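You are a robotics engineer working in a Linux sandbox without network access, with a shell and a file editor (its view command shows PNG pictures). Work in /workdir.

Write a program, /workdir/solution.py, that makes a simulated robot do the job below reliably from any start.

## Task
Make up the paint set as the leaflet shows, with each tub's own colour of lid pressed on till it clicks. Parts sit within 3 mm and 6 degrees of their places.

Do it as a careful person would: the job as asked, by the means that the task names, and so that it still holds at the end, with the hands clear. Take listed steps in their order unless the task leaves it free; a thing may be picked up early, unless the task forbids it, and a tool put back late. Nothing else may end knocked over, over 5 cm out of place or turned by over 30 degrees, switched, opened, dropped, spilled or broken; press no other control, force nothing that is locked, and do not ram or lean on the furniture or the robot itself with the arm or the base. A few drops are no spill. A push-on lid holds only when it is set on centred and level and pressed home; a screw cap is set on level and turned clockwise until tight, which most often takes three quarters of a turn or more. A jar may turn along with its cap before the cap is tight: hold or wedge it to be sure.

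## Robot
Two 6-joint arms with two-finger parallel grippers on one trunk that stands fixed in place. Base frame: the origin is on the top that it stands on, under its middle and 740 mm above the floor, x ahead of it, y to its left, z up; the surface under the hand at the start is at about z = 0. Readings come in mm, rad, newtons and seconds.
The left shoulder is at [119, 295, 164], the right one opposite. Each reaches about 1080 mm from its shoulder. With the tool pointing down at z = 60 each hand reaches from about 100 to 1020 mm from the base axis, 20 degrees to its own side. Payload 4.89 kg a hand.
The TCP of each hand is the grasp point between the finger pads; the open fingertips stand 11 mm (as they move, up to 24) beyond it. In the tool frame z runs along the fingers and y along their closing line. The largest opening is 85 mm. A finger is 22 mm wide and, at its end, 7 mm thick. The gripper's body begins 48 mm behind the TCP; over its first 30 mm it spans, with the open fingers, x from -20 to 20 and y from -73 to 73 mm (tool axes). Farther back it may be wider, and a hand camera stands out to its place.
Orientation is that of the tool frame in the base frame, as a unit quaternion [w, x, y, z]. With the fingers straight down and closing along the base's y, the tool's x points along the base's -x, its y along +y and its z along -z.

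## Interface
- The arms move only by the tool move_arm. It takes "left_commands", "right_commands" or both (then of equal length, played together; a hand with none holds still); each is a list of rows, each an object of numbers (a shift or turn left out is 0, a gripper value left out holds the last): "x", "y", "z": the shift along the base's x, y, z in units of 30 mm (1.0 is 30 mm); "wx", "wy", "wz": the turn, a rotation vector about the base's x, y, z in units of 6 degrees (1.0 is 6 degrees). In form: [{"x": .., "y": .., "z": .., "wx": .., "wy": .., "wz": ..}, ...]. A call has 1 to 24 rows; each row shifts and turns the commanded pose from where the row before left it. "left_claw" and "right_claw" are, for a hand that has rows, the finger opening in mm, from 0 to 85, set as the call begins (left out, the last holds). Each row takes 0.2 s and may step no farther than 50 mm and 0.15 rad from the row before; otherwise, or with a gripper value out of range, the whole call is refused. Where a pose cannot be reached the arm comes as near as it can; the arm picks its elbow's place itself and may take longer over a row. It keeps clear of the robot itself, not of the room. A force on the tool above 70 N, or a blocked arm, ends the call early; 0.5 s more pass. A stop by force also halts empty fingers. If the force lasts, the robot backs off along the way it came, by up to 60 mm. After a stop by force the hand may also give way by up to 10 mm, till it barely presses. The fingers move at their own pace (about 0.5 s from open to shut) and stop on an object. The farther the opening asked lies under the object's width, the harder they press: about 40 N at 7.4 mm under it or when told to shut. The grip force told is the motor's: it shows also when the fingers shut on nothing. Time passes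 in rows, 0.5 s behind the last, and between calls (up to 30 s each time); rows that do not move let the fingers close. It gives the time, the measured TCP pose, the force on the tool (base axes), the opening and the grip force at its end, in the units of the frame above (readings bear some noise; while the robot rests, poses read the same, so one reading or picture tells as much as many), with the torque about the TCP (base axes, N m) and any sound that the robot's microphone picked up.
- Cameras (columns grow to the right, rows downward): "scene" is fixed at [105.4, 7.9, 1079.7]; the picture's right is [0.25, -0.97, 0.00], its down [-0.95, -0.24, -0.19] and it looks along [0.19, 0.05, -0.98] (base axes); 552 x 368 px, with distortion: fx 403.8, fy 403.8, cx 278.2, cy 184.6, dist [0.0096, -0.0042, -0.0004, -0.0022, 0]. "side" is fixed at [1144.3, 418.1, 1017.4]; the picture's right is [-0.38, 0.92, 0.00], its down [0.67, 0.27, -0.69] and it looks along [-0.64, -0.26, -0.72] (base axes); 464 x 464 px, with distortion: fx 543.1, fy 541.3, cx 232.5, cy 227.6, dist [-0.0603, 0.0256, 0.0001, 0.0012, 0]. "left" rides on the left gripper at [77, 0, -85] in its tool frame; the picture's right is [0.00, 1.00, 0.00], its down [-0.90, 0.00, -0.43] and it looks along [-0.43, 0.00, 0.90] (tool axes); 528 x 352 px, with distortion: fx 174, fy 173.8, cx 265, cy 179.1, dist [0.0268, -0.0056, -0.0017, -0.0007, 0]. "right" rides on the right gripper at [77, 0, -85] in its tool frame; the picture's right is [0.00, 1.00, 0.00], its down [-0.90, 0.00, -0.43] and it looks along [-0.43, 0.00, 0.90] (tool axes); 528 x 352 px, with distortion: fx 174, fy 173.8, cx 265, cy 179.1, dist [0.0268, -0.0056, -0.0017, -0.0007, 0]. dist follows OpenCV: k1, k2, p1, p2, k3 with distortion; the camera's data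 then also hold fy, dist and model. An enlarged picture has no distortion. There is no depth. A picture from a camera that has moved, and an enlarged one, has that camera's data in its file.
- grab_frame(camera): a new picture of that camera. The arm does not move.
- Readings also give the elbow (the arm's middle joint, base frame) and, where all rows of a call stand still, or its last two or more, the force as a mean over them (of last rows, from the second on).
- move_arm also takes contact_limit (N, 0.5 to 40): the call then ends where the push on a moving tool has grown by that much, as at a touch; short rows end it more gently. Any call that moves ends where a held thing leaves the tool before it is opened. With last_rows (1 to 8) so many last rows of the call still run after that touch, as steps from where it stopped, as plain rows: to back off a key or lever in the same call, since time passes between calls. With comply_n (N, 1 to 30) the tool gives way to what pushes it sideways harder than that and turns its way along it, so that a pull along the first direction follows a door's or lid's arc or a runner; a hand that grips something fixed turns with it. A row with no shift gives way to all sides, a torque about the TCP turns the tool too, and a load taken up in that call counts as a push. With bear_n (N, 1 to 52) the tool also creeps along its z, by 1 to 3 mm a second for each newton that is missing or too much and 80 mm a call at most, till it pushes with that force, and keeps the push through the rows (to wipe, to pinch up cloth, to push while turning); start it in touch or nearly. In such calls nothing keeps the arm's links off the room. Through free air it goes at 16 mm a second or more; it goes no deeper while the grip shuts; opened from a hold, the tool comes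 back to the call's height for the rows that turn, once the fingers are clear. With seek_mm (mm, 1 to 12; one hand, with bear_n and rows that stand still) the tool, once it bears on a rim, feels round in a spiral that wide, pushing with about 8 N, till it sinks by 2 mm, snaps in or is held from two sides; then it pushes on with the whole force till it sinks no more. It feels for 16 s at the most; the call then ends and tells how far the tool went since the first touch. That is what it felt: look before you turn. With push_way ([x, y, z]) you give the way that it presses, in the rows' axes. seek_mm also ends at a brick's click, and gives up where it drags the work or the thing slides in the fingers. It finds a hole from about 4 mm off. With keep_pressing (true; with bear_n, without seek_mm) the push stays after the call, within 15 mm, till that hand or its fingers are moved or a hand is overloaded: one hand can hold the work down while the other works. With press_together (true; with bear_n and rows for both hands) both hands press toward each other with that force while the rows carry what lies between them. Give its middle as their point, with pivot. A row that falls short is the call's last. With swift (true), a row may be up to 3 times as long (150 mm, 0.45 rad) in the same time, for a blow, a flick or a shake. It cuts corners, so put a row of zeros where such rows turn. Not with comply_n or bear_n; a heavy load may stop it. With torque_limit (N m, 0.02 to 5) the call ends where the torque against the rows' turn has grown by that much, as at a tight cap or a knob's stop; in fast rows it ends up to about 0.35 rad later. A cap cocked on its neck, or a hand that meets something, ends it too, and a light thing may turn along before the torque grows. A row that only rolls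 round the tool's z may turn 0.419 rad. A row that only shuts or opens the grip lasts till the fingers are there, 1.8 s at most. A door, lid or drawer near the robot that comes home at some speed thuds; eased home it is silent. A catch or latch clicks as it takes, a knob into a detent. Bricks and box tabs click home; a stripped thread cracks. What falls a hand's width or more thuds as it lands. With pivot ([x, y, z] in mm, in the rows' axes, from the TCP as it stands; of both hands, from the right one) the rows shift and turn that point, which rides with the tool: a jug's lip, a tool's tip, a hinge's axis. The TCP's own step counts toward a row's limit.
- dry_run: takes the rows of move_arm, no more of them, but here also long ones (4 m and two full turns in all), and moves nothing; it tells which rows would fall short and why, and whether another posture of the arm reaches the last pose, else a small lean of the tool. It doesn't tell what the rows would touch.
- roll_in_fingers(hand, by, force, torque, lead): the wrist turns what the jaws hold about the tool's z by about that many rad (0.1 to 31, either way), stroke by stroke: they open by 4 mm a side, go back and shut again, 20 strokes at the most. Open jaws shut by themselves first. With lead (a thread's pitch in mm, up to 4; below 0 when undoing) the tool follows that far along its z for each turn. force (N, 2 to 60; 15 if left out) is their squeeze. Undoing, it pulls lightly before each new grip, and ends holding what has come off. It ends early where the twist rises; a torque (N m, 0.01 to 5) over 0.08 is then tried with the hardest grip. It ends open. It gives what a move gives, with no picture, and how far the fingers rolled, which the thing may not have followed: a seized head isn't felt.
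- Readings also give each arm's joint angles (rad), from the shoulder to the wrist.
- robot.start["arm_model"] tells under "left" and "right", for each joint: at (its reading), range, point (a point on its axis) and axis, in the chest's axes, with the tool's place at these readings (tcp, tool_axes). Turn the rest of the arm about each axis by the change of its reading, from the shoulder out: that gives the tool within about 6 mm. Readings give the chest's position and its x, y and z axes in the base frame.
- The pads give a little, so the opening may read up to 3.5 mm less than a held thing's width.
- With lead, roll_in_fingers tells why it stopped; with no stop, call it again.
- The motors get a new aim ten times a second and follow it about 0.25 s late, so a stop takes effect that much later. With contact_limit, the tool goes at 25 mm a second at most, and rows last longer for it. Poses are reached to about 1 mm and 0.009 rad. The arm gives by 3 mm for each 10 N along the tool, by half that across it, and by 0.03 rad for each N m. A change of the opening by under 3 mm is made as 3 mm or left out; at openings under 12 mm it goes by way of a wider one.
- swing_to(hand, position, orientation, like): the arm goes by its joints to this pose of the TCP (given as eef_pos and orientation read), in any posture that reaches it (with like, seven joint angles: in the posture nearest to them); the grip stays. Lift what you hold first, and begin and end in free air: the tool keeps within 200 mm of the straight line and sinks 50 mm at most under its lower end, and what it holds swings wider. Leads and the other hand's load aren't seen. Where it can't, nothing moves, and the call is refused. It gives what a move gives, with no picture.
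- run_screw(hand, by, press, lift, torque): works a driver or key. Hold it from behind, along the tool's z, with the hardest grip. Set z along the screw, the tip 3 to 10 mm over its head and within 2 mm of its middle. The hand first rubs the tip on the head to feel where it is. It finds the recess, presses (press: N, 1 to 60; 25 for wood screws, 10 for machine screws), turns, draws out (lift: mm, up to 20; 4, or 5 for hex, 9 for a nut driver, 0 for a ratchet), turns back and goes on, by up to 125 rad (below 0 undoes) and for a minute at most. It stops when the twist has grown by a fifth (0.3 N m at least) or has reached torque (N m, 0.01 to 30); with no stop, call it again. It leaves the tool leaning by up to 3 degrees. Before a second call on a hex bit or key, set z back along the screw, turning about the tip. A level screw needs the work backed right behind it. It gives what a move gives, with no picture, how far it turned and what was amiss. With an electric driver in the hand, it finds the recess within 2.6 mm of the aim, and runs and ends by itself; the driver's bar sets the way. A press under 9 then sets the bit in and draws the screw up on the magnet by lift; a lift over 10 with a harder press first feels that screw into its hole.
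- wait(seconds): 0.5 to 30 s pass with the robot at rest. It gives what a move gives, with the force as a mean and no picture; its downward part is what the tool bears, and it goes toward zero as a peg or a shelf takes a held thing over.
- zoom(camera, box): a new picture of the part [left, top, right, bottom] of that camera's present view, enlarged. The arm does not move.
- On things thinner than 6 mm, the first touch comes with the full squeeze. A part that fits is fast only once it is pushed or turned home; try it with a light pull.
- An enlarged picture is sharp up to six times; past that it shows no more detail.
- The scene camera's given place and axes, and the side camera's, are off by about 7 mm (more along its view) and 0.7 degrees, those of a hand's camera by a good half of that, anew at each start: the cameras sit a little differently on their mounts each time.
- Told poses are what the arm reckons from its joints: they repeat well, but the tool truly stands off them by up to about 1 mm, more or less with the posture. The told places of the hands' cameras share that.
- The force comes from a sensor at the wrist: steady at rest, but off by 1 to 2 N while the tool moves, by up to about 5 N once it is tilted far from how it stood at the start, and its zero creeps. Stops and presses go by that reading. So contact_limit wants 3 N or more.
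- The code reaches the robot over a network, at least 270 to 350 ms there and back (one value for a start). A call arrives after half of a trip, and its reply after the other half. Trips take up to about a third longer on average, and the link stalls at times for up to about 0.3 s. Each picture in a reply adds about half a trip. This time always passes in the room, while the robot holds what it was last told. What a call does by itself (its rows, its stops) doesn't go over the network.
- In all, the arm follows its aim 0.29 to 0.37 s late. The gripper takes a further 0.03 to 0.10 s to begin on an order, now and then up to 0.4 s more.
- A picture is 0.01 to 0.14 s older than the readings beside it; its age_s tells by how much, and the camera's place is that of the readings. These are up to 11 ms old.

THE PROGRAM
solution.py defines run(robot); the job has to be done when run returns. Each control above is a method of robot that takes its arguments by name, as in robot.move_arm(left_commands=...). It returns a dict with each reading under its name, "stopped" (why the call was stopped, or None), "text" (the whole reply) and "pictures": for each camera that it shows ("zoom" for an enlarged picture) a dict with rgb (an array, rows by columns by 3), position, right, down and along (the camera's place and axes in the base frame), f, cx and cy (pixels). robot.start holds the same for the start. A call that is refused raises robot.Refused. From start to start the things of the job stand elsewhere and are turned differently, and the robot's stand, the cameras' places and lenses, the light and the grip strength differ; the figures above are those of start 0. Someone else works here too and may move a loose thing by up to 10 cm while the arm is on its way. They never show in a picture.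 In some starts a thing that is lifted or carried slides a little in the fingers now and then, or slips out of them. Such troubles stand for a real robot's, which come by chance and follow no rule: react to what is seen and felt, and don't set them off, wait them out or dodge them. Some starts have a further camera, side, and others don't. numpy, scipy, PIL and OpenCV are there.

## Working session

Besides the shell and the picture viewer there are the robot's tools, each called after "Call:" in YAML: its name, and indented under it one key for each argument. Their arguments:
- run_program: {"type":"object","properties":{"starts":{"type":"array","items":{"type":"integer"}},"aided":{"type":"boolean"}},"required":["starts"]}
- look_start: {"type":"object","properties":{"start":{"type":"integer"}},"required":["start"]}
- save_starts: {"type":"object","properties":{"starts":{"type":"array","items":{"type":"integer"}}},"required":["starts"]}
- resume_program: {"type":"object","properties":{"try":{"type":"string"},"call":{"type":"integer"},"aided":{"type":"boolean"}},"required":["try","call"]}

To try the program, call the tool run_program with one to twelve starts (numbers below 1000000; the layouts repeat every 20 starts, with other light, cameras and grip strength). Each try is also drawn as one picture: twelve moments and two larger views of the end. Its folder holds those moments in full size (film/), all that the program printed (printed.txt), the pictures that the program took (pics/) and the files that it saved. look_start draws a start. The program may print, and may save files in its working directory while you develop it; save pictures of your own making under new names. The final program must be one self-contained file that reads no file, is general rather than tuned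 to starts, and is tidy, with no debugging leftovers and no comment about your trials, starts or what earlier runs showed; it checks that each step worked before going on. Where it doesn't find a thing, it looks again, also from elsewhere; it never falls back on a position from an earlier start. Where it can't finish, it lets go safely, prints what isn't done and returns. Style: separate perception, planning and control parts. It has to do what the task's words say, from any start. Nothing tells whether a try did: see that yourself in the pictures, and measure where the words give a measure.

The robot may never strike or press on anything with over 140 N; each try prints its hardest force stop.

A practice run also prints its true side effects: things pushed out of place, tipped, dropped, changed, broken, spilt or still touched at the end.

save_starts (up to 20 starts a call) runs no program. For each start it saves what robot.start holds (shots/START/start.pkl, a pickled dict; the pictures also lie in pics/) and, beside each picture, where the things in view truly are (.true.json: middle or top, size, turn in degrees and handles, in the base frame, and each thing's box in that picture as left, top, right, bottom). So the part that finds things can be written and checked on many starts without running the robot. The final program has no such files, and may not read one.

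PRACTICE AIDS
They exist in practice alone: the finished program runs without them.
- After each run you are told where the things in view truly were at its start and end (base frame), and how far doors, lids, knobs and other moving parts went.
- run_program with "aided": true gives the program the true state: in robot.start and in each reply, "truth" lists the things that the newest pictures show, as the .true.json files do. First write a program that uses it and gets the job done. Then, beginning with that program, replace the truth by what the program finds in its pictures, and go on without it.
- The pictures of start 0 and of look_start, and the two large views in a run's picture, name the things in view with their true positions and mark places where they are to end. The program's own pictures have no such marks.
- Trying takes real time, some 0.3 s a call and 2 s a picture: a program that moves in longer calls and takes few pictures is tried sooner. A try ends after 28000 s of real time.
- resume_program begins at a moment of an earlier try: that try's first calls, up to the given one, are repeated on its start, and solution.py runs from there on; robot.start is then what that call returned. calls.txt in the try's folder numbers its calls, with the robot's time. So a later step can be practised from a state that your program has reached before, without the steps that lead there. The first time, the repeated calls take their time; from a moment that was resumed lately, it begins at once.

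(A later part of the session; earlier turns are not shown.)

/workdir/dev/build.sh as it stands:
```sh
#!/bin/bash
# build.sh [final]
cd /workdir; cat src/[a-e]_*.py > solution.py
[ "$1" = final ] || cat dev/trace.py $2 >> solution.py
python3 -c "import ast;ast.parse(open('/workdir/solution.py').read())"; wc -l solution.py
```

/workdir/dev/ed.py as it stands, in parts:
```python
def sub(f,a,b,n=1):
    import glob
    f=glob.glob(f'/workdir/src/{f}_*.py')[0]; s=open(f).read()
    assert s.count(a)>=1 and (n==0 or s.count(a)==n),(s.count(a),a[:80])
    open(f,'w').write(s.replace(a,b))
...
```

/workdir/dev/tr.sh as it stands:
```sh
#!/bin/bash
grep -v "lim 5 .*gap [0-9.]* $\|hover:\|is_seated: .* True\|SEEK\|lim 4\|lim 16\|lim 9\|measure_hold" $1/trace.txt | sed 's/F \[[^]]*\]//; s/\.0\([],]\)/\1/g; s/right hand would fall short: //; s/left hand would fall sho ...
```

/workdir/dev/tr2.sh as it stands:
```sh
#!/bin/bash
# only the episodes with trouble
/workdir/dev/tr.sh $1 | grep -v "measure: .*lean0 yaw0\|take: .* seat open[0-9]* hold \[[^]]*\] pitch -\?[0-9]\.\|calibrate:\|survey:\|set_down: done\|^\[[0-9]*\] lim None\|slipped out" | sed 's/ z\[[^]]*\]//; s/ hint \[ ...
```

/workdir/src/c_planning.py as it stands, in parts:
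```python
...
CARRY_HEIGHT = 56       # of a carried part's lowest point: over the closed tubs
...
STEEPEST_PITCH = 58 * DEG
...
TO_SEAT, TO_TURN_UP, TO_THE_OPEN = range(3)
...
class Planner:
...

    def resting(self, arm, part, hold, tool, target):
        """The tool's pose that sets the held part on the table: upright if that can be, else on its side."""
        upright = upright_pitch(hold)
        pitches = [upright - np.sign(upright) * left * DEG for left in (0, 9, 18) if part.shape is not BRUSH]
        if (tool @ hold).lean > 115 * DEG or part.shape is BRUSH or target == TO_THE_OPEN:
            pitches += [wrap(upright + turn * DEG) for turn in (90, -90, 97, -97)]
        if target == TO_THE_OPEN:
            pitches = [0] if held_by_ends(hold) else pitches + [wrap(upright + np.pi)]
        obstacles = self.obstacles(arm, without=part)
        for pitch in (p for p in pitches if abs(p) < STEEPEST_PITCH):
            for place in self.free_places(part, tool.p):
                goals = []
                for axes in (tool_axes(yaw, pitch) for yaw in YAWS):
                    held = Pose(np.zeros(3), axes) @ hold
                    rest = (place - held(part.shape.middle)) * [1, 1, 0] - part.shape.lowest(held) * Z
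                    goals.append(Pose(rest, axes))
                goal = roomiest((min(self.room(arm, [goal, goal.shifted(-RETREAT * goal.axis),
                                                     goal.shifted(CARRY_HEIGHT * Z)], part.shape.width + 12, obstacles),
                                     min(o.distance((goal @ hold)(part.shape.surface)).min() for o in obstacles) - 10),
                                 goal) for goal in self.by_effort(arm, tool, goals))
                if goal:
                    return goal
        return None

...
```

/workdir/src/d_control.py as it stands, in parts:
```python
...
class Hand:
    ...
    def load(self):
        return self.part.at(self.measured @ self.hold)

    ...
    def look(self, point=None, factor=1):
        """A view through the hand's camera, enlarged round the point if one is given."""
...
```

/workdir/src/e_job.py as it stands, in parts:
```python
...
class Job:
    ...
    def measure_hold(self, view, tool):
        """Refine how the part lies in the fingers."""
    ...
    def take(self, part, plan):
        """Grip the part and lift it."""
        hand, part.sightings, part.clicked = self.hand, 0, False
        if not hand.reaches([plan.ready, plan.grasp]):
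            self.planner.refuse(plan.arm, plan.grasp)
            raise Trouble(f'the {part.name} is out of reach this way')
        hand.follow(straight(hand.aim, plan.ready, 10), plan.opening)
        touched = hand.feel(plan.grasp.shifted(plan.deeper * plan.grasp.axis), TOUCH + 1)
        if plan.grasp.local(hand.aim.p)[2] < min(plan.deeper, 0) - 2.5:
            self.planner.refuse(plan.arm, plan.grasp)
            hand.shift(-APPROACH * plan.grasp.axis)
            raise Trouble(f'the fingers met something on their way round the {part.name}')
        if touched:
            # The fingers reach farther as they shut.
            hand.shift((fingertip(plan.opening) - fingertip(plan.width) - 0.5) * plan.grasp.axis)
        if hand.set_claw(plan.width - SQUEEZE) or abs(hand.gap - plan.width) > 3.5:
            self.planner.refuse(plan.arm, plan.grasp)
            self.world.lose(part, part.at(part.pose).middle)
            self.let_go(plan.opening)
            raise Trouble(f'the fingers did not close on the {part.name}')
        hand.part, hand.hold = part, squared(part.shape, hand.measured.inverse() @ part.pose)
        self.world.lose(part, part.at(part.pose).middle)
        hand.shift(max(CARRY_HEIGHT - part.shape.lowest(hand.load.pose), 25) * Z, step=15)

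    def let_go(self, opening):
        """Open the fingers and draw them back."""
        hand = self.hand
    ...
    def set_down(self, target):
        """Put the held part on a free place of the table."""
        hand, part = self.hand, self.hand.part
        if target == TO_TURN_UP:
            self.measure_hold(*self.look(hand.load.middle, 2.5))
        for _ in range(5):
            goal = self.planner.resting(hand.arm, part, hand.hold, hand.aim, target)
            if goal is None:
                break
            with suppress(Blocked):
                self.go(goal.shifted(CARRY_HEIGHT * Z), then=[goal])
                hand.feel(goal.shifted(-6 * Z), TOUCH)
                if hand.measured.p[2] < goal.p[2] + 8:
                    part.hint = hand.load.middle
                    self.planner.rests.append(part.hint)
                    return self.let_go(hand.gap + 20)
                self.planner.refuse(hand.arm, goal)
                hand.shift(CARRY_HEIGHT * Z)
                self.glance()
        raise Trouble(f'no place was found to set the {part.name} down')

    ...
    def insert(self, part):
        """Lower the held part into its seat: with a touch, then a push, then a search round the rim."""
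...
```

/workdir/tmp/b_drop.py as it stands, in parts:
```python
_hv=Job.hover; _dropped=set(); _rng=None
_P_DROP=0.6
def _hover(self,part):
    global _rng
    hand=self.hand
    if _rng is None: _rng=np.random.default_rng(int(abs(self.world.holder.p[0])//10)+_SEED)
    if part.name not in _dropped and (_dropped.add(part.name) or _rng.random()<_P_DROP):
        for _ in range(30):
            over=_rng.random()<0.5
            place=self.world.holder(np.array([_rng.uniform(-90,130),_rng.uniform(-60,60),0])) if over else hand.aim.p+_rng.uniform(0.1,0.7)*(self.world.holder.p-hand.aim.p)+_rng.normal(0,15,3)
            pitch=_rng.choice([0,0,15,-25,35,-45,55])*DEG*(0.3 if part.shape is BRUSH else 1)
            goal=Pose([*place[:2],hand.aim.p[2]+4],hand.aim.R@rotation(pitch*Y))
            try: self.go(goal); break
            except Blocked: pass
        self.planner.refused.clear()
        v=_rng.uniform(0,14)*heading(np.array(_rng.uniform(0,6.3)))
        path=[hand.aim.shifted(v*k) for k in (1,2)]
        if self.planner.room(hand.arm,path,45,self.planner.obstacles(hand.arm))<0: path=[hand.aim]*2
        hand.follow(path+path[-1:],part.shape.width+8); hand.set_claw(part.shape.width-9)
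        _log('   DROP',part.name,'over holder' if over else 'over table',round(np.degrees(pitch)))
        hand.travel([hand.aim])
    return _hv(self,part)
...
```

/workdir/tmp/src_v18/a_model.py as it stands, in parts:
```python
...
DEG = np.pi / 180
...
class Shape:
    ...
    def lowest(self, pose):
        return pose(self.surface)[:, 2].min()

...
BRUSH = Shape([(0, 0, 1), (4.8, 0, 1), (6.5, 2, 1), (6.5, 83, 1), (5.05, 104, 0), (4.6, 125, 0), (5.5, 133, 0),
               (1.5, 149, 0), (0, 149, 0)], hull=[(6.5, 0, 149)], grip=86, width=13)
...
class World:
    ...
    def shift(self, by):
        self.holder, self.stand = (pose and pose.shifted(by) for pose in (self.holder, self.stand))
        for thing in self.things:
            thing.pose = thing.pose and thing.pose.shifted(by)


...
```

```bash
cd /workdir && cp -r src tmp/src_v19 && python3 - <<'E'
import sys; sys.path.insert(0,'dev')
from ed import *
sub('e','''        """Grip the part and lift it."""
        hand, part.sightings, part.clicked = self.hand, 0, False
''','''        """Grip the part and lift it. One that lay upset is measured in the fingers before it passes over anything."""
        hand, upset, part.sightings, part.clicked = self.hand, part.upset, 0, False
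''')
sub('e','''        hand.shift(max(CARRY_HEIGHT - part.shape.lowest(hand.load.pose), 25) * Z, step=15)
''','''        hand.shift(max(CARRY_HEIGHT - part.shape.lowest(hand.load.pose), 25) * Z, step=15)
        if upset and plan.target != TO_THE_OPEN:
            self.measure_hold(*self.look(hand.load.middle, 1.7 if part.shape is BRUSH else 2.5))
''')
sub('e','''        if target == TO_TURN_UP:
            self.measure_hold(*self.look(hand.load.middle, 2.5))
        for _ in range(5):
            goal = self.planner.resting(hand.arm, part, hand.hold, hand.aim, target)
            if goal is None:
''','''        for _ in range(5):
            goal = (self.planner.resting(hand.arm, part, hand.hold, hand.aim, target)
                    or self.planner.resting(hand.arm, part, hand.hold, hand.aim, target, lenient=True))
            if goal is None:
''')
sub('c','''    def resting(self, arm, part, hold, tool, target):
        """The tool's pose that sets the held part on the table: upright if that can be, else on its side."""
''','''    def resting(self, arm, part, hold, tool, target, lenient=False):
        """The tool's pose that sets the held part on the table: upright if that can be, else on its side.

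        If lenient, the tool may lean a little more and the fingertips may graze the table.
        """
        steepest, rise = (STEEPEST_PITCH + 3 * DEG, 1.5) if lenient else (STEEPEST_PITCH, 0)
''')
sub('c','''if abs(p) < STEEPEST_PITCH):
            for place''','''if abs(p) < steepest):
            for place''')
sub('c','''* [1, 1, 0] - part.shape.lowest(held) * Z''','''* [1, 1, 0] + (rise - part.shape.lowest(held)) * Z''')
E
awk 'length>120{print FILENAME": "FNR}' src/*.py; grep -n "class Pose" -A12 src/a_model.py | head -20; sed -i 's/^_P_DROP=0.6/_P_DROP=0.5/' tmp/b_drop.py; cat tmp/b_brush.py; sed 's/_SEED=1/_SEED=2/; s/_rng.random()<_P_DROP)/_rng.random()<_P_DROP*0.6 or part.shape is BRUSH)/' tmp/b_drop.py > tmp/b_drop2.py; dev/build.sh dev tmp/b_drop2.py
```

```text
66:class Pose:
67-    """A frame: its origin p and its axes, the columns of R."""
68-
69-    def __init__(self, p, R=np.eye(3)):
70-        self.p, self.R = np.array(p, float), R
71-
72-    def __matmul__(self, other):
73-        return Pose(self(other.p), self.R @ other.R)
74-
75-    def __call__(self, points):
76-        return np.asarray(points) @ self.R.T + self.p
77-
78-    def local(self, points):

_done=set(); _mode=[None]; _rng=None
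_sh=Hand.shift
def _shift(self,by,step=30):
    if self.part and self.part.name=='brush' and step==15 and 'b' not in _done:
        _done.add('b'); _sh(self,np.array([_rng.uniform(-1,1),_rng.uniform(-1,1),_rng.uniform(8,24)]),step); self.set_claw(30)
        _log('   DROP brush into block'); self.follow(straight(self.aim,self.aim.shifted(85*Z),20)); self.set_claw(4); self.travel([self.aim])
    return _sh(self,by,step)
Hand.shift=_shift
_hv=Job.hover
def _hover(self,part):
    hand=self.hand
    if part.shape is BRUSH and _mode:
        mode=_mode.pop()
        if mode is None: return _hv(self,part)
        if mode=='socket': _hv(self,part); hand.shift(-_rng.uniform(0,25)*Z)
        else:
            for _ in range(40):
                w=self.world
                place=w.holder(np.array([_rng.uniform(-80,130),_rng.uniform(-45,45),0])) if mode=='holder' else w.block.pose.p+_rng.uniform(6,35)*heading(np.array(_rng.uniform(0,6.3)))
                goal=Pose([*(place-hand.aim.R@hand.hold.p)[:2],hand.aim.p[2]],hand.aim.R)
                try: self.go(goal); break
                except Blocked: pass
            self.planner.refused.clear()
        hand.follow([hand.aim]*3,40); hand.follow(straight(hand.aim,hand.aim.shifted(40*Z),20)); hand.set_claw(4)
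        _log('   DROP brush over',mode); hand.travel([hand.aim])
    return _hv(self,part)
Job.hover=_hover
def _body(job,T):
    global _rng
    _rng=np.random.default_rng(int(abs(job.link.robot.start['left_eef_pos'][0])*10))
    job.run(); b=job.world.brush
    for mode in ('holder','block','holder','block'):
        if not all(p.placed for p in job.world.parts): break
        _log('==== LAB',mode); _mode[:]=[mode]
        b.placed=False; b.upset=True; b.sightings=1; job.world.move(b,job.world.holder@b.seat)
        try:
            plan=job.approach(b); job.take(b,plan); job.seat(b)
        except Trouble as t: job.recover(t)
        job.run()
2073 solution.py
```

Call:
run_program:
  starts: [41,62,133,47,66,28,44,69]
  aided: true

```text
start 41: the program ran to its end; ended at 1000 s after 536 calls; force stops 0; side effects: none; picture: runs/029_start41/film.png
truly, at the start (base frame, mm): paint holder middle [188.0, 152.0, 19.0], turned 150.0 degrees; red paint tub middle [444.0, 269.0, 15.0], turned 7.0 degrees; orange paint tub middle [181.0, 385.0, 15.0], turned 114.0 degrees; yellow paint tub middle [395.0, 345.0, 15.0], turned 78.0 degrees; green paint tub middle [205.0, 309.0, 15.0], turned -95.0 degrees; blue paint tub middle [383.0, 130.0, 15.0], turned -116.0 degrees; purple paint tub middle [465.0, 163.0, 15.0], turned 65.0 degrees; chubby brush middle [400.0, 4.0, 83.0], turned -110.0 degrees; red tub lid middle [119.0, -40.0, 6.0], turned 165.0 degrees; orange tub lid middle [506.0, -110.0, 6.0], turned -179.0 degrees; yellow tub lid middle [291.0, -60.0, 6.0], turned -67.0 degrees; green tub lid middle [535.0, -2.0, 6.0], turned 143.0 degrees; blue tub lid middle [441.0, -198.0, 6.0], turned -83.0 degrees; purple tub lid middle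 [253.0, -173.0, 6.0], turned 42.0 degrees; leaflet middle [634.0, 255.0, 133.0], turned -93.0 degrees; brush block middle [400.0, 4.0, 18.0], turned -110.0 degrees
truly, at the end (base frame, mm): paint holder middle [188.0, 151.0, 19.0], turned 150.0 degrees; red paint tub middle [245.0, 85.0, 23.0], turned -8.0 degrees; orange paint tub middle [195.0, 114.0, 23.0], turned 112.0 degrees; yellow paint tub middle [144.0, 141.0, 23.0], turned 17.0 degrees; green paint tub middle [275.0, 137.0, 23.0], turned -110.0 degrees; blue paint tub middle [224.0, 165.0, 23.0], turned -122.0 degrees; purple paint tub middle [174.0, 194.0, 23.0], turned 95.0 degrees; chubby brush middle [95.0, 169.0, 83.0], turned -2.0 degrees; red tub lid middle [245.0, 85.0, 37.0], turned 165.0 degrees; orange tub lid middle [195.0, 114.0, 37.0], turned -134.0 degrees; yellow tub lid middle [144.0, 141.0, 37.0], turned -37.0 degrees; green tub lid middle [275.0, 137.0, 37.0], turned 158.0 degrees; blue tub lid middle [224.0, 165.0, 37.0], turned -23.0 degrees; purple tub lid middle [174.0, 194.0, 37.0], turned 87.0 degrees
The paint set is made up.

start 62: the program ran to its end; ended at 1719 s after 782 calls; force stops 0; side effects: none; picture: runs/029_start62/film.png
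truly, at the start (base frame, mm): paint holder middle [360.0, 0.0, 19.0], turned -90.0 degrees; red paint tub middle [382.0, 240.0, 15.0], turned 35.0 degrees; orange paint tub middle [499.0, 40.0, 15.0], turned 41.0 degrees; yellow paint tub middle [498.0, 175.0, 15.0], turned -100.0 degrees; green paint tub middle [443.0, 345.0, 15.0], turned -140.0 degrees; blue paint tub middle [146.0, 17.0, 15.0], turned 146.0 degrees; purple paint tub middle [312.0, 273.0, 15.0], turned -97.0 degrees; chubby brush middle [486.0, -79.0, 83.0], turned -87.0 degrees; red tub lid middle [490.0, 114.0, 6.0], turned -67.0 degrees; orange tub lid middle [213.0, -185.0, 6.0], turned 104.0 degrees; yellow tub lid middle [225.0, 33.0, 6.0], turned 1.0 degrees; green tub lid middle [289.0, -210.0, 6.0], turned -118.0 degrees; blue tub lid middle [286.0, -276.0, 6.0], turned -159.0 degrees; purple tub lid middle [219.0, -57.0, 6.0], turned 156.0 degrees; leaflet middle [674.0, 92.0, 133.0], turned -87.0 degrees; brush block middle [486.0, -79.0, 18.0], turned -87.0 degrees
truly, at the end (base frame, mm): paint holder middle [361.0, 0.0, 19.0], turned -90.0 degrees; red paint tub middle [392.0, 82.0, 23.0], turned 14.0 degrees; orange paint tub middle [392.0, 23.0, 23.0], turned 27.0 degrees; yellow paint tub middle [391.0, -35.0, 23.0], turned -116.0 degrees; green paint tub middle [332.0, 82.0, 23.0], turned -85.0 degrees; blue paint tub middle [331.0, 24.0, 23.0], turned 130.0 degrees; purple paint tub middle [331.0, -33.0, 23.0], turned -127.0 degrees; chubby brush middle [390.0, -91.0, 83.0], turned -51.0 degrees; red tub lid middle [392.0, 82.0, 37.0], turned -82.0 degrees; orange tub lid middle [392.0, 23.0, 37.0], turned 125.0 degrees; yellow tub lid middle [391.0, -35.0, 37.0],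 turned -24.0 degrees; green tub lid middle [332.0, 82.0, 37.0], turned -103.0 degrees; blue tub lid middle [331.0, 24.0, 37.0], turned -144.0 degrees; purple tub lid middle [331.0, -33.0, 37.0], turned 50.0 degrees
The paint set is made up.

start 133: the program ran to its end; ended at 1295 s after 661 calls; force stops 0; side effects: none; picture: runs/029_start133/film.png
truly, at the start (base frame, mm): paint holder middle [209.0, -5.0, 19.0], turned -82.0 degrees; red paint tub middle [361.0, 10.0, 15.0], turned 1.0 degrees; orange paint tub middle [68.0, 293.0, 15.0], turned 68.0 degrees; yellow paint tub middle [42.0, 194.0, 15.0], turned 15.0 degrees; green paint tub middle [269.0, 176.0, 15.0], turned -25.0 degrees; blue paint tub middle [40.0, 94.0, 15.0], turned 33.0 degrees; purple paint tub middle [201.0, 166.0, 15.0], turned -15.0 degrees; chubby brush middle [339.0, -64.0, 83.0], turned -93.0 degrees; red tub lid middle [51.0, -76.0, 6.0], turned 103.0 degrees; orange tub lid middle [262.0, -195.0, 6.0], turned 149.0 degrees; yellow tub lid middle [187.0, -223.0, 6.0], turned 159.0 degrees; green tub lid middle [325.0, -197.0, 6.0], turned 25.0 degrees; blue tub lid middle [196.0, -352.0, 6.0], turned -87.0 degrees; purple tub lid middle [436.0, -156.0, 6.0], turned -123.0 degrees; leaflet middle [510.0, 116.0, 133.0], turned -88.0 degrees; brush block middle [339.0, -64.0, 18.0], turned -93.0 degrees
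truly, at the end (base frame, mm): paint holder middle [209.0, -6.0, 19.0], turned -82.0 degrees; red paint tub middle [229.0, 80.0, 23.0], turned 51.0 degrees; orange paint tub middle [236.0, 22.0, 23.0], turned -64.0 degrees; yellow paint tub middle [243.0, -35.0, 23.0], turned -14.0 degrees; green paint tub middle [169.0, 71.0, 23.0], turned -25.0 degrees; blue paint tub middle [176.0, 14.0, 23.0], turned 178.0 degrees; purple paint tub middle [185.0, -43.0, 23.0], turned -30.0 degrees; chubby brush middle [251.0, -91.0, 83.0], turned 101.0 degrees; red tub lid middle [229.0, 80.0, 37.0], turned 88.0 degrees; orange tub lid middle [236.0, 22.0, 37.0], turned 163.0 degrees; yellow tub lid middle [243.0, -35.0, 37.0], turned 174.0 degrees; green tub lid middle [169.0, 71.0, 37.0], turned 21.0 degrees; blue tub lid middle [176.0, 14.0, 37.0], turned -44.0 degrees; purple tub lid middle [185.0, -43.0, 37.0], turned -94.0 degrees
The paint set is made up.

start 47: the program ran to its end; ended at 1049 s after 550 calls; force stops 0; side effects: none; picture: runs/029_start47/film.png
truly, at the start (base frame, mm): paint holder middle [322.0, 60.0, 19.0], turned -88.0 degrees; red paint tub middle [316.0, 257.0, 15.0], turned -65.0 degrees; orange paint tub middle [203.0, 128.0, 15.0], turned 151.0 degrees; yellow paint tub middle [138.0, 173.0, 15.0], turned 154.0 degrees; green paint tub middle [92.0, 231.0, 15.0], turned -82.0 degrees; blue paint tub middle [380.0, 289.0, 15.0], turned -128.0 degrees; purple paint tub middle [355.0, 368.0, 15.0], turned -158.0 degrees; chubby brush middle [446.0, -7.0, 83.0], turned -85.0 degrees; red tub lid middle [440.0, 106.0, 6.0], turned 59.0 degrees; orange tub lid middle [372.0, -119.0, 6.0], turned -127.0 degrees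; yellow tub lid middle [341.0, -259.0, 6.0], turned 1.0 degrees; green tub lid middle [249.0, -277.0, 6.0], turned -70.0 degrees; blue tub lid middle [196.0, -91.0, 6.0], turned -87.0 degrees; purple tub lid middle [342.0, -192.0, 6.0], turned 87.0 degrees; leaflet middle [601.0, 128.0, 133.0], turned -93.0 degrees; brush block middle [446.0, -7.0, 18.0], turned -85.0 degrees
truly, at the end (base frame, mm): paint holder middle [322.0, 60.0, 19.0], turned -87.0 degrees; red paint tub middle [349.0, 144.0, 23.0], turned -65.0 degrees; orange paint tub middle [351.0, 86.0, 23.0], turned 145.0 degrees; yellow paint tub middle [354.0, 27.0, 23.0], turned 147.0 degrees; green paint tub middle [289.0, 140.0, 23.0], turned 37.0 degrees; blue paint tub middle [292.0, 83.0, 23.0], turned -128.0 degrees; purple paint tub middle [294.0, 25.0, 23.0], turned -174.0 degrees; chubby brush middle [356.0, -29.0, 83.0], turned -128.0 degrees; red tub lid middle [349.0, 144.0, 37.0], turned 74.0 degrees; orange tub lid middle [351.0, 86.0, 37.0], turned -111.0 degrees; yellow tub lid middle [354.0, 27.0, 37.0], turned 32.0 degrees; green tub lid middle [289.0, 140.0, 37.0], turned -86.0 degrees; blue tub lid middle [292.0, 83.0, 37.0], turned -87.0 degrees; purple tub lid middle [294.0, 25.0, 37.0], turned 115.0 degrees
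The paint set is made up.

start 66: the program ran to its end; ended at 995 s after 506 calls; force stops 0; side effects: none; picture: runs/029_start66/film.png
truly, at the start (base frame, mm): paint holder middle [276.0, -107.0, 19.0], turned -177.0 degrees; red paint tub middle [132.0, 186.0, 15.0], turned -178.0 degrees; orange paint tub middle [304.0, -3.0, 15.0], turned -94.0 degrees; yellow paint tub middle [454.0, 103.0, 15.0], turned 62.0 degrees; green paint tub middle [232.0, 292.0, 15.0], turned 37.0 degrees; blue paint tub middle [331.0, 288.0, 15.0], turned -25.0 degrees; purple paint tub middle [492.0, 203.0, 15.0], turned -107.0 degrees; chubby brush middle [526.0, -124.0, 83.0], turned -99.0 degrees; red tub lid middle [247.0, 6.0, 6.0], turned -117.0 degrees; orange tub lid middle [560.0, -219.0, 6.0], turned -86.0 degrees; yellow tub lid middle [447.0, -159.0, 6.0], turned -21.0 degrees; green tub lid middle [522.0, 23.0, 6.0], turned -93.0 degrees; blue tub lid middle [292.0, -252.0, 6.0], turned 131.0 degrees; purple tub lid middle [352.0, -359.0, 6.0], turned -131.0 degrees; leaflet middle [683.0, 106.0, 133.0], turned -89.0 degrees; brush block middle [526.0, -124.0, 18.0], turned -99.0 degrees
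truly, at the end (base frame, mm): paint holder middle [271.0, -108.0, 19.0], turned -177.0 degrees; red paint tub middle [354.0, -135.0, 23.0], turned 137.0 degrees; orange paint tub middle [297.0, -137.0, 23.0], turned -92.0 degrees; yellow paint tub middle [238.0, -140.0, 23.0], turned 34.0 degrees; green paint tub middle [351.0, -75.0, 23.0], turned 6.0 degrees; blue paint tub middle [294.0, -77.0, 23.0], turned -40.0 degrees; purple paint tub middle [236.0, -80.0, 23.0], turned -125.0 degrees; chubby brush middle [182.0, -142.0, 83.0], turned -119.0 degrees; red tub lid middle [354.0, -135.0, 37.0], turned -146.0 degrees; orange tub lid middle [297.0, -137.0, 37.0], turned -84.0 degrees; yellow tub lid middle [238.0, -140.0, 37.0], turned -7.0 degrees; green tub lid middle [351.0, -75.0, 37.0], turned -110.0 degrees; blue tub lid middle [294.0, -77.0, 37.0], turned 145.0 degrees; purple tub lid middle [236.0, -80.0, 37.0], turned -27.0 degrees
The paint set is made up.

start 28: the program ran to its end; ended at 1112 s after 564 calls; force stops 0; side effects: none; picture: runs/029_start28/film.png
truly, at the start (base frame, mm): paint holder middle [259.0, 94.0, 19.0], turned -94.0 degrees; red paint tub middle [144.0, 81.0, 15.0], turned -70.0 degrees; orange paint tub middle [394.0, 205.0, 15.0], turned 120.0 degrees; yellow paint tub middle [185.0, 270.0, 15.0], turned -20.0 degrees; green paint tub middle [370.0, 32.0, 15.0], turned -117.0 degrees; blue paint tub middle [353.0, 283.0, 15.0], turned 152.0 degrees; purple paint tub middle [129.0, 299.0, 15.0], turned 27.0 degrees; chubby brush middle [327.0, -144.0, 83.0], turned -114.0 degrees; red tub lid middle [228.0, -127.0, 6.0], turned -28.0 degrees; orange tub lid middle [56.0, 92.0, 6.0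], turned 25.0 degrees; yellow tub lid middle [110.0, -65.0, 6.0], turned -6.0 degrees; green tub lid middle [342.0, -227.0, 6.0], turned 161.0 degrees; blue tub lid middle [172.0, -205.0, 6.0], turned -153.0 degrees; purple tub lid middle [272.0, -269.0, 6.0], turned -96.0 degrees; sealed thickener tub middle [620.0, 590.0, 40.0], turned -78.0 degrees; leaflet middle [576.0, 168.0, 133.0], turned -90.0 degrees
truly, at the end (base frame, mm): paint holder middle [259.0, 94.0, 19.0], turned -94.0 degrees; red paint tub middle [295.0, 174.0, 23.0], turned -85.0 degrees; orange paint tub middle [291.0, 116.0, 23.0], turned 119.0 degrees; yellow paint tub middle [287.0, 58.0, 23.0], turned -35.0 degrees; green paint tub middle [235.0, 178.0, 23.0], turned -102.0 degrees; blue paint tub middle [231.0, 120.0, 23.0], turned 137.0 degrees; purple paint tub middle [227.0, 62.0, 23.0], turned 10.0 degrees; chubby brush middle [283.0, 2.0, 83.0], turned -76.0 degrees; red tub lid middle [295.0, 174.0, 37.0], turned -13.0 degrees; orange tub lid middle [291.0, 116.0, 37.0], turned -38.0 degrees; yellow tub lid middle [287.0, 58.0, 37.0], turned -7.0 degrees; green tub lid middle [235.0, 178.0, 37.0], turned -171.0 degrees; blue tub lid middle [231.0, 120.0, 37.0], turned -84.0 degrees; purple tub lid middle [227.0, 62.0, 37.0], turned 98.0 degrees
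The paint set is made up.

start 44: the program ran to its end; ended at 2070 s after 957 calls; force stops 0; side effects: none; picture: runs/029_start44/film.png
truly, at the start (base frame, mm): paint holder middle [233.0, 69.0, 19.0], turned -96.0 degrees; red paint tub middle [228.0, -115.0, 15.0], turned 172.0 degrees; orange paint tub middle [289.0, 296.0, 15.0], turned 128.0 degrees; yellow paint tub middle [80.0, 220.0, 15.0], turned 79.0 degrees; green paint tub middle [347.0, 179.0, 15.0], turned 71.0 degrees; blue paint tub middle [422.0, 201.0, 15.0], turned 108.0 degrees; purple paint tub middle [207.0, 362.0, 15.0], turned 44.0 degrees; chubby brush middle [399.0, 14.0, 83.0], turned -88.0 degrees; red tub lid middle [165.0, 264.0, 6.0], turned 4.0 degrees; orange tub lid middle [92.0, -85.0, 6.0], turned 69.0 degrees; yellow tub lid middle [346.0, -158.0, 6.0], turned 150.0 degrees; green tub lid middle [105.0, 130.0, 6.0], turned -126.0 degrees; blue tub lid middle [380.0, -261.0, 6.0], turned 59.0 degrees; purple tub lid middle [169.0, -144.0, 6.0], turned -127.0 degrees; leaflet middle [571.0, 146.0, 133.0], turned -92.0 degrees; brush block middle [399.0, 14.0, 18.0], turned -88.0 degrees
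truly, at the end (base frame, mm): paint holder middle [233.0, 68.0, 19.0], turned -96.0 degrees; red paint tub middle [271.0, 147.0, 23.0], turned -67.0 degrees; orange paint tub middle [265.0, 89.0, 23.0], turned 112.0 degrees; yellow paint tub middle [259.0, 32.0, 23.0], turned -85.0 degrees; green paint tub middle [212.0, 153.0, 23.0], turned 85.0 degrees; blue paint tub middle [206.0, 95.0, 23.0], turned 153.0 degrees; purple paint tub middle [199.0, 37.0, 23.0], turned 48.0 degrees; chubby brush middle [253.0, -24.0, 83.0], turned -20.0 degrees; red tub lid middle [7.0, 348.0, 17.0], turned -74.0 degrees; orange tub lid middle [265.0, 89.0, 37.0], turned 37.0 degrees; yellow tub lid middle [259.0, 32.0, 37.0], turned -180.0 degrees; green tub lid middle [212.0, 153.0, 37.0], turned -111.0 degrees; blue tub lid middle [206.0, 95.0, 37.0], turned 36.0 degrees; purple tub lid middle [199.0, 37.0, 37.0], turned -97.0 degrees
Not done: red lid.

start 69: the program ran to its end; ended at 1258 s after 594 calls; force stops 0; side effects: none; picture: runs/029_start69/film.png
truly, at the start (base frame, mm): paint holder middle [221.0, 45.0, 19.0], turned -92.0 degrees; red paint tub middle [215.0, 349.0, 15.0], turned 4.0 degrees; orange paint tub middle [32.0, 151.0, 15.0], turned 110.0 degrees; yellow paint tub middle [101.0, 14.0, 15.0], turned -167.0 degrees; green paint tub middle [380.0, 105.0, 15.0], turned -113.0 degrees; blue paint tub middle [367.0, 314.0, 15.0], turned 73.0 degrees; purple paint tub middle [171.0, 258.0, 15.0], turned -91.0 degrees; chubby brush middle [348.0, 31.0, 83.0], turned -99.0 degrees; red tub lid middle [361.0, -131.0, 6.0], turned 15.0 degrees; orange tub lid middle [220.0, -214.0, 6.0], turned -106.0 degrees; yellow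 tub lid middle [380.0, -195.0, 6.0], turned -112.0 degrees; green tub lid middle [271.0, 244.0, 6.0], turned -130.0 degrees; blue tub lid middle [72.0, -81.0, 6.0], turned -85.0 degrees; purple tub lid middle [96.0, -143.0, 6.0], turned -137.0 degrees; leaflet middle [517.0, 178.0, 133.0], turned -88.0 degrees; brush block middle [348.0, 31.0, 18.0], turned -99.0 degrees
truly, at the end (base frame, mm): paint holder middle [222.0, 45.0, 19.0], turned -92.0 degrees; red paint tub middle [255.0, 126.0, 23.0], turned 19.0 degrees; orange paint tub middle [253.0, 68.0, 23.0], turned 138.0 degrees; yellow paint tub middle [250.0, 10.0, 23.0], turned 118.0 degrees; green paint tub middle [195.0, 127.0, 23.0], turned -97.0 degrees; blue paint tub middle [193.0, 69.0, 23.0], turned 73.0 degrees; purple paint tub middle [191.0, 12.0, 23.0], turned -106.0 degrees; chubby brush middle [247.0, -46.0, 83.0], turned 120.0 degrees; red tub lid middle [255.0, 126.0, 37.0], turned 74.0 degrees; orange tub lid middle [253.0, 68.0, 37.0], turned -78.0 degrees; yellow tub lid middle [250.0, 10.0, 37.0], turned -83.0 degrees; green tub lid middle [195.0, 127.0, 37.0], turned -92.0 degrees; blue tub lid middle [193.0, 69.0, 37.0], turned -55.0 degrees; purple tub lid middle [191.0, 12.0, 37.0], turned -123.0 degrees
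The paint set is made up.
```

```bash
cd /workdir && for s in 41 62 133 47 66 28 69; do echo == $s drops $(grep -c DROP runs/029_start$s/trace.txt); dev/tr2.sh runs/029_start$s | grep "^!!\|^##\|force on" ; done; echo; dev/tr2.sh runs/029_start44 | sed -n '/DROP red lid/,$p' | cut -c1-130 | head -50
```

```text
== 41 drops 4
!! blue tub is not as it was seen.
## The paint set is made up.
== 62 drops 6
!! fingers met something on their way round the green tub.
!! left arm was stopped: it fell short.
## The paint set is made up.
== 133 drops 6
!! brush cannot be seated as it is held.
## Trouble: no way was found to take the brush.
## The paint set is made up.
== 47 drops 5
!! fingers did not close on the orange tub.
## Trouble: no way was found to take the brush.
## Trouble: no way was found to take the brush.
## The paint set is made up.
== 66 drops 3
## The paint set is made up.
== 28 drops 6
## The paint set is made up.
== 69 drops 4
## The paint set is made up.

DROP red lid over holder 15
[425] dry row 13 (row 13: the arm would meet the other arm; short by 13.0 mm and 0.122 rad; no clear posture re
[426] dry row 14 (row 14: the arm would meet the other arm; short by 4.0 mm and 0.017 rad; no clear posture rea
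[428] dry row 22 (row 22: the arm would meet the other arm; short by 11.0 mm and 0.017 rad; no clear posture re
[429] dry row 21 (row 21: the arm would meet the other arm; short by 10.0 mm and 0.017 rad; no clear posture re
!! right hand has no free way to [ 80. 331. 175.].
[442] examine: red lid -> [1, 347, 17] lean90 TRUE [7, 348, 17] tilt90
[443] dry row 14 (row 14: the arm would meet the robot's body; short by 51.0 mm and 0.0 rad; no clear posture r
[446] dry row 19 (row 19: the arm would meet the robot's body; short by 49.0 mm and 0.017 rad; no clear posture
[447] dry row 19 (row 19: the arm would meet the robot's body; short by 50.0 mm and 0.017 rad; no clear posture
[448] dry row 18 (row 18: the arm would meet the robot's body; short by 54.0 mm and 0.052 rad; no clear posture
[449] dry row 18 (row 18: the arm would meet the robot's body; short by 53.0 mm and 0.052 rad; no clear posture
[450] dry row 18 (row 18: the arm would meet the robot's body; short by 55.0 mm and 0.0 rad; no clear posture r
[451] dry row 19 (row 19: the arm would meet the robot's body; short by 49.0 mm and 0.017 rad; no clear posture
[453] dry row 15 (row 15: the arm would meet the robot's body; short by 46.0 mm and 0.0 rad; no clear posture r
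[456] dry row 22 (row 22: the arm would meet the other arm; short by 147.0 mm and 0.105 rad; no clear posture r
[458] dry row 19 (row 19: the arm would meet the robot's body; short by 50.0 mm and 0.0 rad; no clear posture r
[461] dry row 22 (row 22: the arm would meet the other arm; short by 146.0 mm and 0.017 rad; no clear posture r
[462] dry row 22 (row 22: the arm would meet the other arm; short by 145.0 mm and 0.017 rad; no clear posture r
[482] dry row 17 (row 17: the arm would meet the robot's body; short by 38.0 mm and 0.0 rad; no clear posture re
[485] dry row 21 (row 21: the arm would meet the robot's body; short by 63.0 mm and 0.035 rad; no clear posture 
[486] dry row 21 (row 21: the arm would meet the robot's body; short by 64.0 mm and 0.035 rad; no clear posture 
[491] dry row 21 (row 21: the arm would meet the other arm; short by 106.0 mm and 0.0 rad; no clear posture rea
[492] dry row 22 (row 22: the arm would meet the other arm; short by 107.0 mm and 0.0 rad; no clear posture rea
[493] dry row 21 (row 21: the arm would meet the robot's body; short by 25.0 mm and 0.0 rad; no clear posture r
[494] dry row 21 (row 21: the arm would meet the robot's body; short by 24.0 mm and 0.0 rad; no clear posture r
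[495] dry row 22 (row 22: the arm would meet the robot's body; short by 25.0 mm and 0.017 rad; no clear posture
[496] dry row 21 (row 21: the arm would meet the other arm; short by 106.0 mm and 0.0 rad; no clear posture rea
[497] dry row 22 (row 22: the arm would meet the other arm; short by 107.0 mm and 0.0 rad; no clear posture rea
[498] dry row 19 (row 19: the arm would meet the robot's body; short by 25.0 mm and 0.035 rad; no clear posture
[499] dry row 19 (row 19: the arm would meet the robot's body; short by 24.0 mm and 0.035 rad; no clear posture
[500] dry row 20 (row 20: the arm would meet the robot's body; short by 24.0 mm and 0.035 rad; no clear posture
[503] dry row 23 (row 23: the arm would meet the robot's body; short by 46.0 mm and 0.017 rad; no clear posture 
[504] dry row 24 (row 24: the arm would meet the robot's body; short by 124.0 mm and 0.0 rad; no clear posture r
[505] dry row 19 (row 19: the arm would meet the robot's body; short by 135.0 mm and 0.0 rad; no clear posture r
[506] dry row 18 (row 18: the arm would meet the robot's body; short by 46.0 mm and 0.052 rad; no clear posture 
[507] dry row 18 (row 18: the arm would meet the robot's body; short by 44.0 mm and 0.052 rad; no clear posture 
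## Trouble: no way was found to take the red lid.
[521] examine: red lid -> [0, 346, 17] lean91 TRUE [7, 348, 17] tilt90
## Trouble: no way was found to take the red lid.
DROP blue lid over holder 15
[574] examine: blue lid -> [233, 122, 19] lean177 TRUE [234, 123, 14] tilt180
[577] measure: blue lid [233, 123, 19] lean177 sup0.90/48 TRUE [234, 123, 14] tilt180
[580] lim 5 [239, 122, 38]  gap 37.4 touch
[583] take: blue lid left OPEN open37 hold [ 1.6  0.  21] pitch -164.7 gap 34.0
[601] examine: blue lid -> [360, 240, 12] lean179 TRUE [360, 240, 6] tilt180
[604] measure: blue lid [361, 241, 12] lean179 sup1.00/68 TRUE [360, 240, 6] tilt180
[610] take: blue lid left TURN open50 hold [ 3.   0.6 17] pitch 154.7 gap 34.0
[629] examine: blue lid -> [392, 157, 17] lean90 TRUE [393, 151, 17] tilt90
[632] measure: blue lid [393, 156, 17] lean90 sup1.00/56 TRUE [393, 151, 17] tilt90
```

View /workdir/runs/029_start44/film.png

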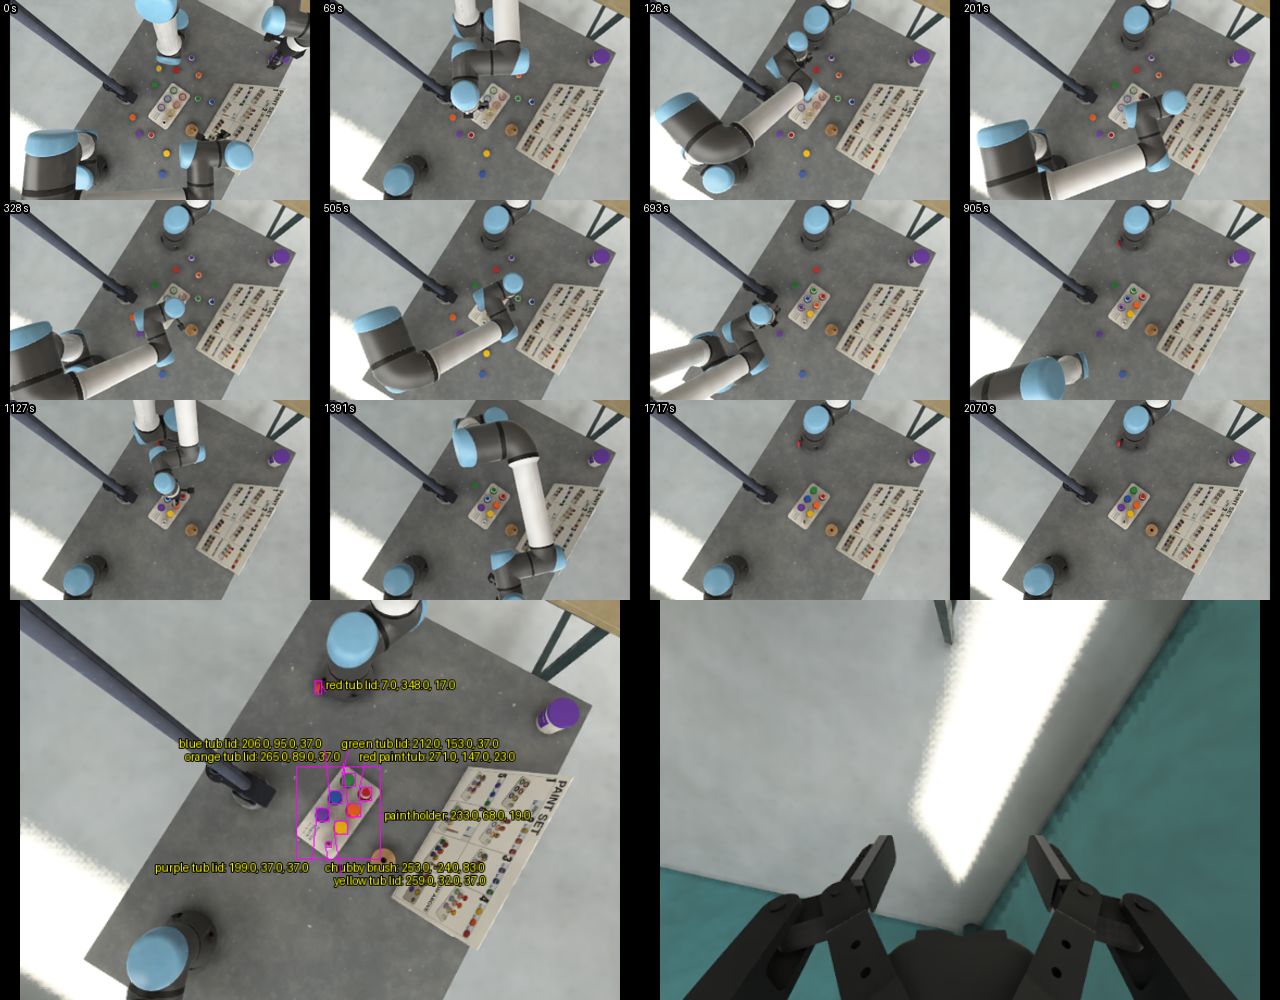

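```bash
cd /workdir && grep -n -B8 -A4 "it fell short" runs/029_start62/trace.txt | cut -c1-200; grep -n -B3 -A3 "cannot be seated" runs/029_start133/trace.txt | cut -c1-200; grep -h "measure_hold" runs/029_*/trace.txt | sed 's/.*sup\([0-9.]*\).*/\1/' | sort -n | head -8 | tr '\n' ' '; dev/build.sh final; awk 'length>120' solution.py | wc -l; python3 -m pyflakes solution.py 2>&1 | head; grep -n -i "start \?[0-9]\|trial\|debug\|TODO\|open(" solution.py | head; cp -r src tmp/src_v20; cp solution.py tmp/solution_v20.py
```

```text
112-    [458] t1016.2 lim 4 [403.7, 222.8, 24.7] F [-3.1, -0.4, 2.9] gap 33.9 touch
113-  [460] t1020.0 set_down: done
114-  [473] t1043.3 examine: yellow lid hint [419. 238.  16.] -> [416.3, 234.4, 17.0] lean90 yaw-59 TRUE [420.0, 239.0, 17.0] tilt90 z[-5.0, 40.0]
115-  [479] t1057.3 measure: yellow lid [416.0, 234.3, 17.0] lean90 yaw-59 sup1.00/62 TRUE [420.0, 239.0, 17.0] tilt90 z[-5.0, 40.0]
116-    [482] t1064.7 lim 5 [428.2, 246.5, 33.7] F [2.0, 0.6, -0.5] gap 50.6 
117-  [485] t1068.7 measure_hold: [ 4.9  0.  24.3] pitch -54.7 sup1.00/29 TRUE [420.0, 239.0, 73.0] tilt90 z[50.0, 95.0]
118-  [485] t1068.7 take: yellow lid left TURN open50 hold [ 4.9  0.  24.3] pitch -54.7 gap 33.6
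119-    [488] t1078.7 lim 4 [317.1, 206.7, 26.6] F [-2.0, 0.1, 0.7] gap 33.6 touch
120:## Trouble: the left arm was stopped: it fell short.
121-  [504] t1107.0 examine: yellow lid hint [330. 209.  16.] -> [331.9, 210.5, 0.0] lean0 yaw0 TRUE [332.0, 210.0, 6.0] tilt0 z[0.0, 12.0]
122-  [507] t1112.8 measure: yellow lid [332.0, 210.6, 0.0] lean0 yaw0 sup1.00/51 TRUE [332.0, 210.0, 6.0] tilt0 z[0.0, 12.0]
123-    [510] t1119.3 lim 5 [332.5, 210.3, 25.8] F [0.3, -0.1, 0.4] gap 50.6 
124-  [512] t1123.4 take: yellow lid left seat open50 hold [-0.2 -0.  25.8] pitch 0.1 gap 33.6
167-   DROP brush over table 10
168-  [583] t1118.0 measure_hold: [-41.2  -1.   91.3] pitch 30.6 sup0.89/19 TRUE [260.0, -75.0, 80.0] tilt19 z[7.0, 153.0]
169-  [586] t1123.0 measure_hold: [-80.2  -0.9  48.6] pitch 63.7 sup0.95/20 TRUE [260.0, -77.0, 79.0] tilt22 z[6.0, 151.0]
170:## Trouble: the brush cannot be seated as it is held.
171-    [587] t1127.2 lim 4 [239.2, -96.6, 161.9] F [-0.1, -0.5, 4.3] gap 8.7 touch
172-  [602] t1148.6 examine: brush hint [230. -82.  16.] -> [189.1, -116.4, 16.1] lean92 yaw-148 TRUE [211.0, -98.0, 14.0] tilt90 z[6.0, 23.0]
173-## Trouble: no way was found to take the brush.
0.65 0.66 0.77 0.83 0.84 0.84 0.84 0.86 1935 solution.py
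0
python3.13: No module named pyflakes
```

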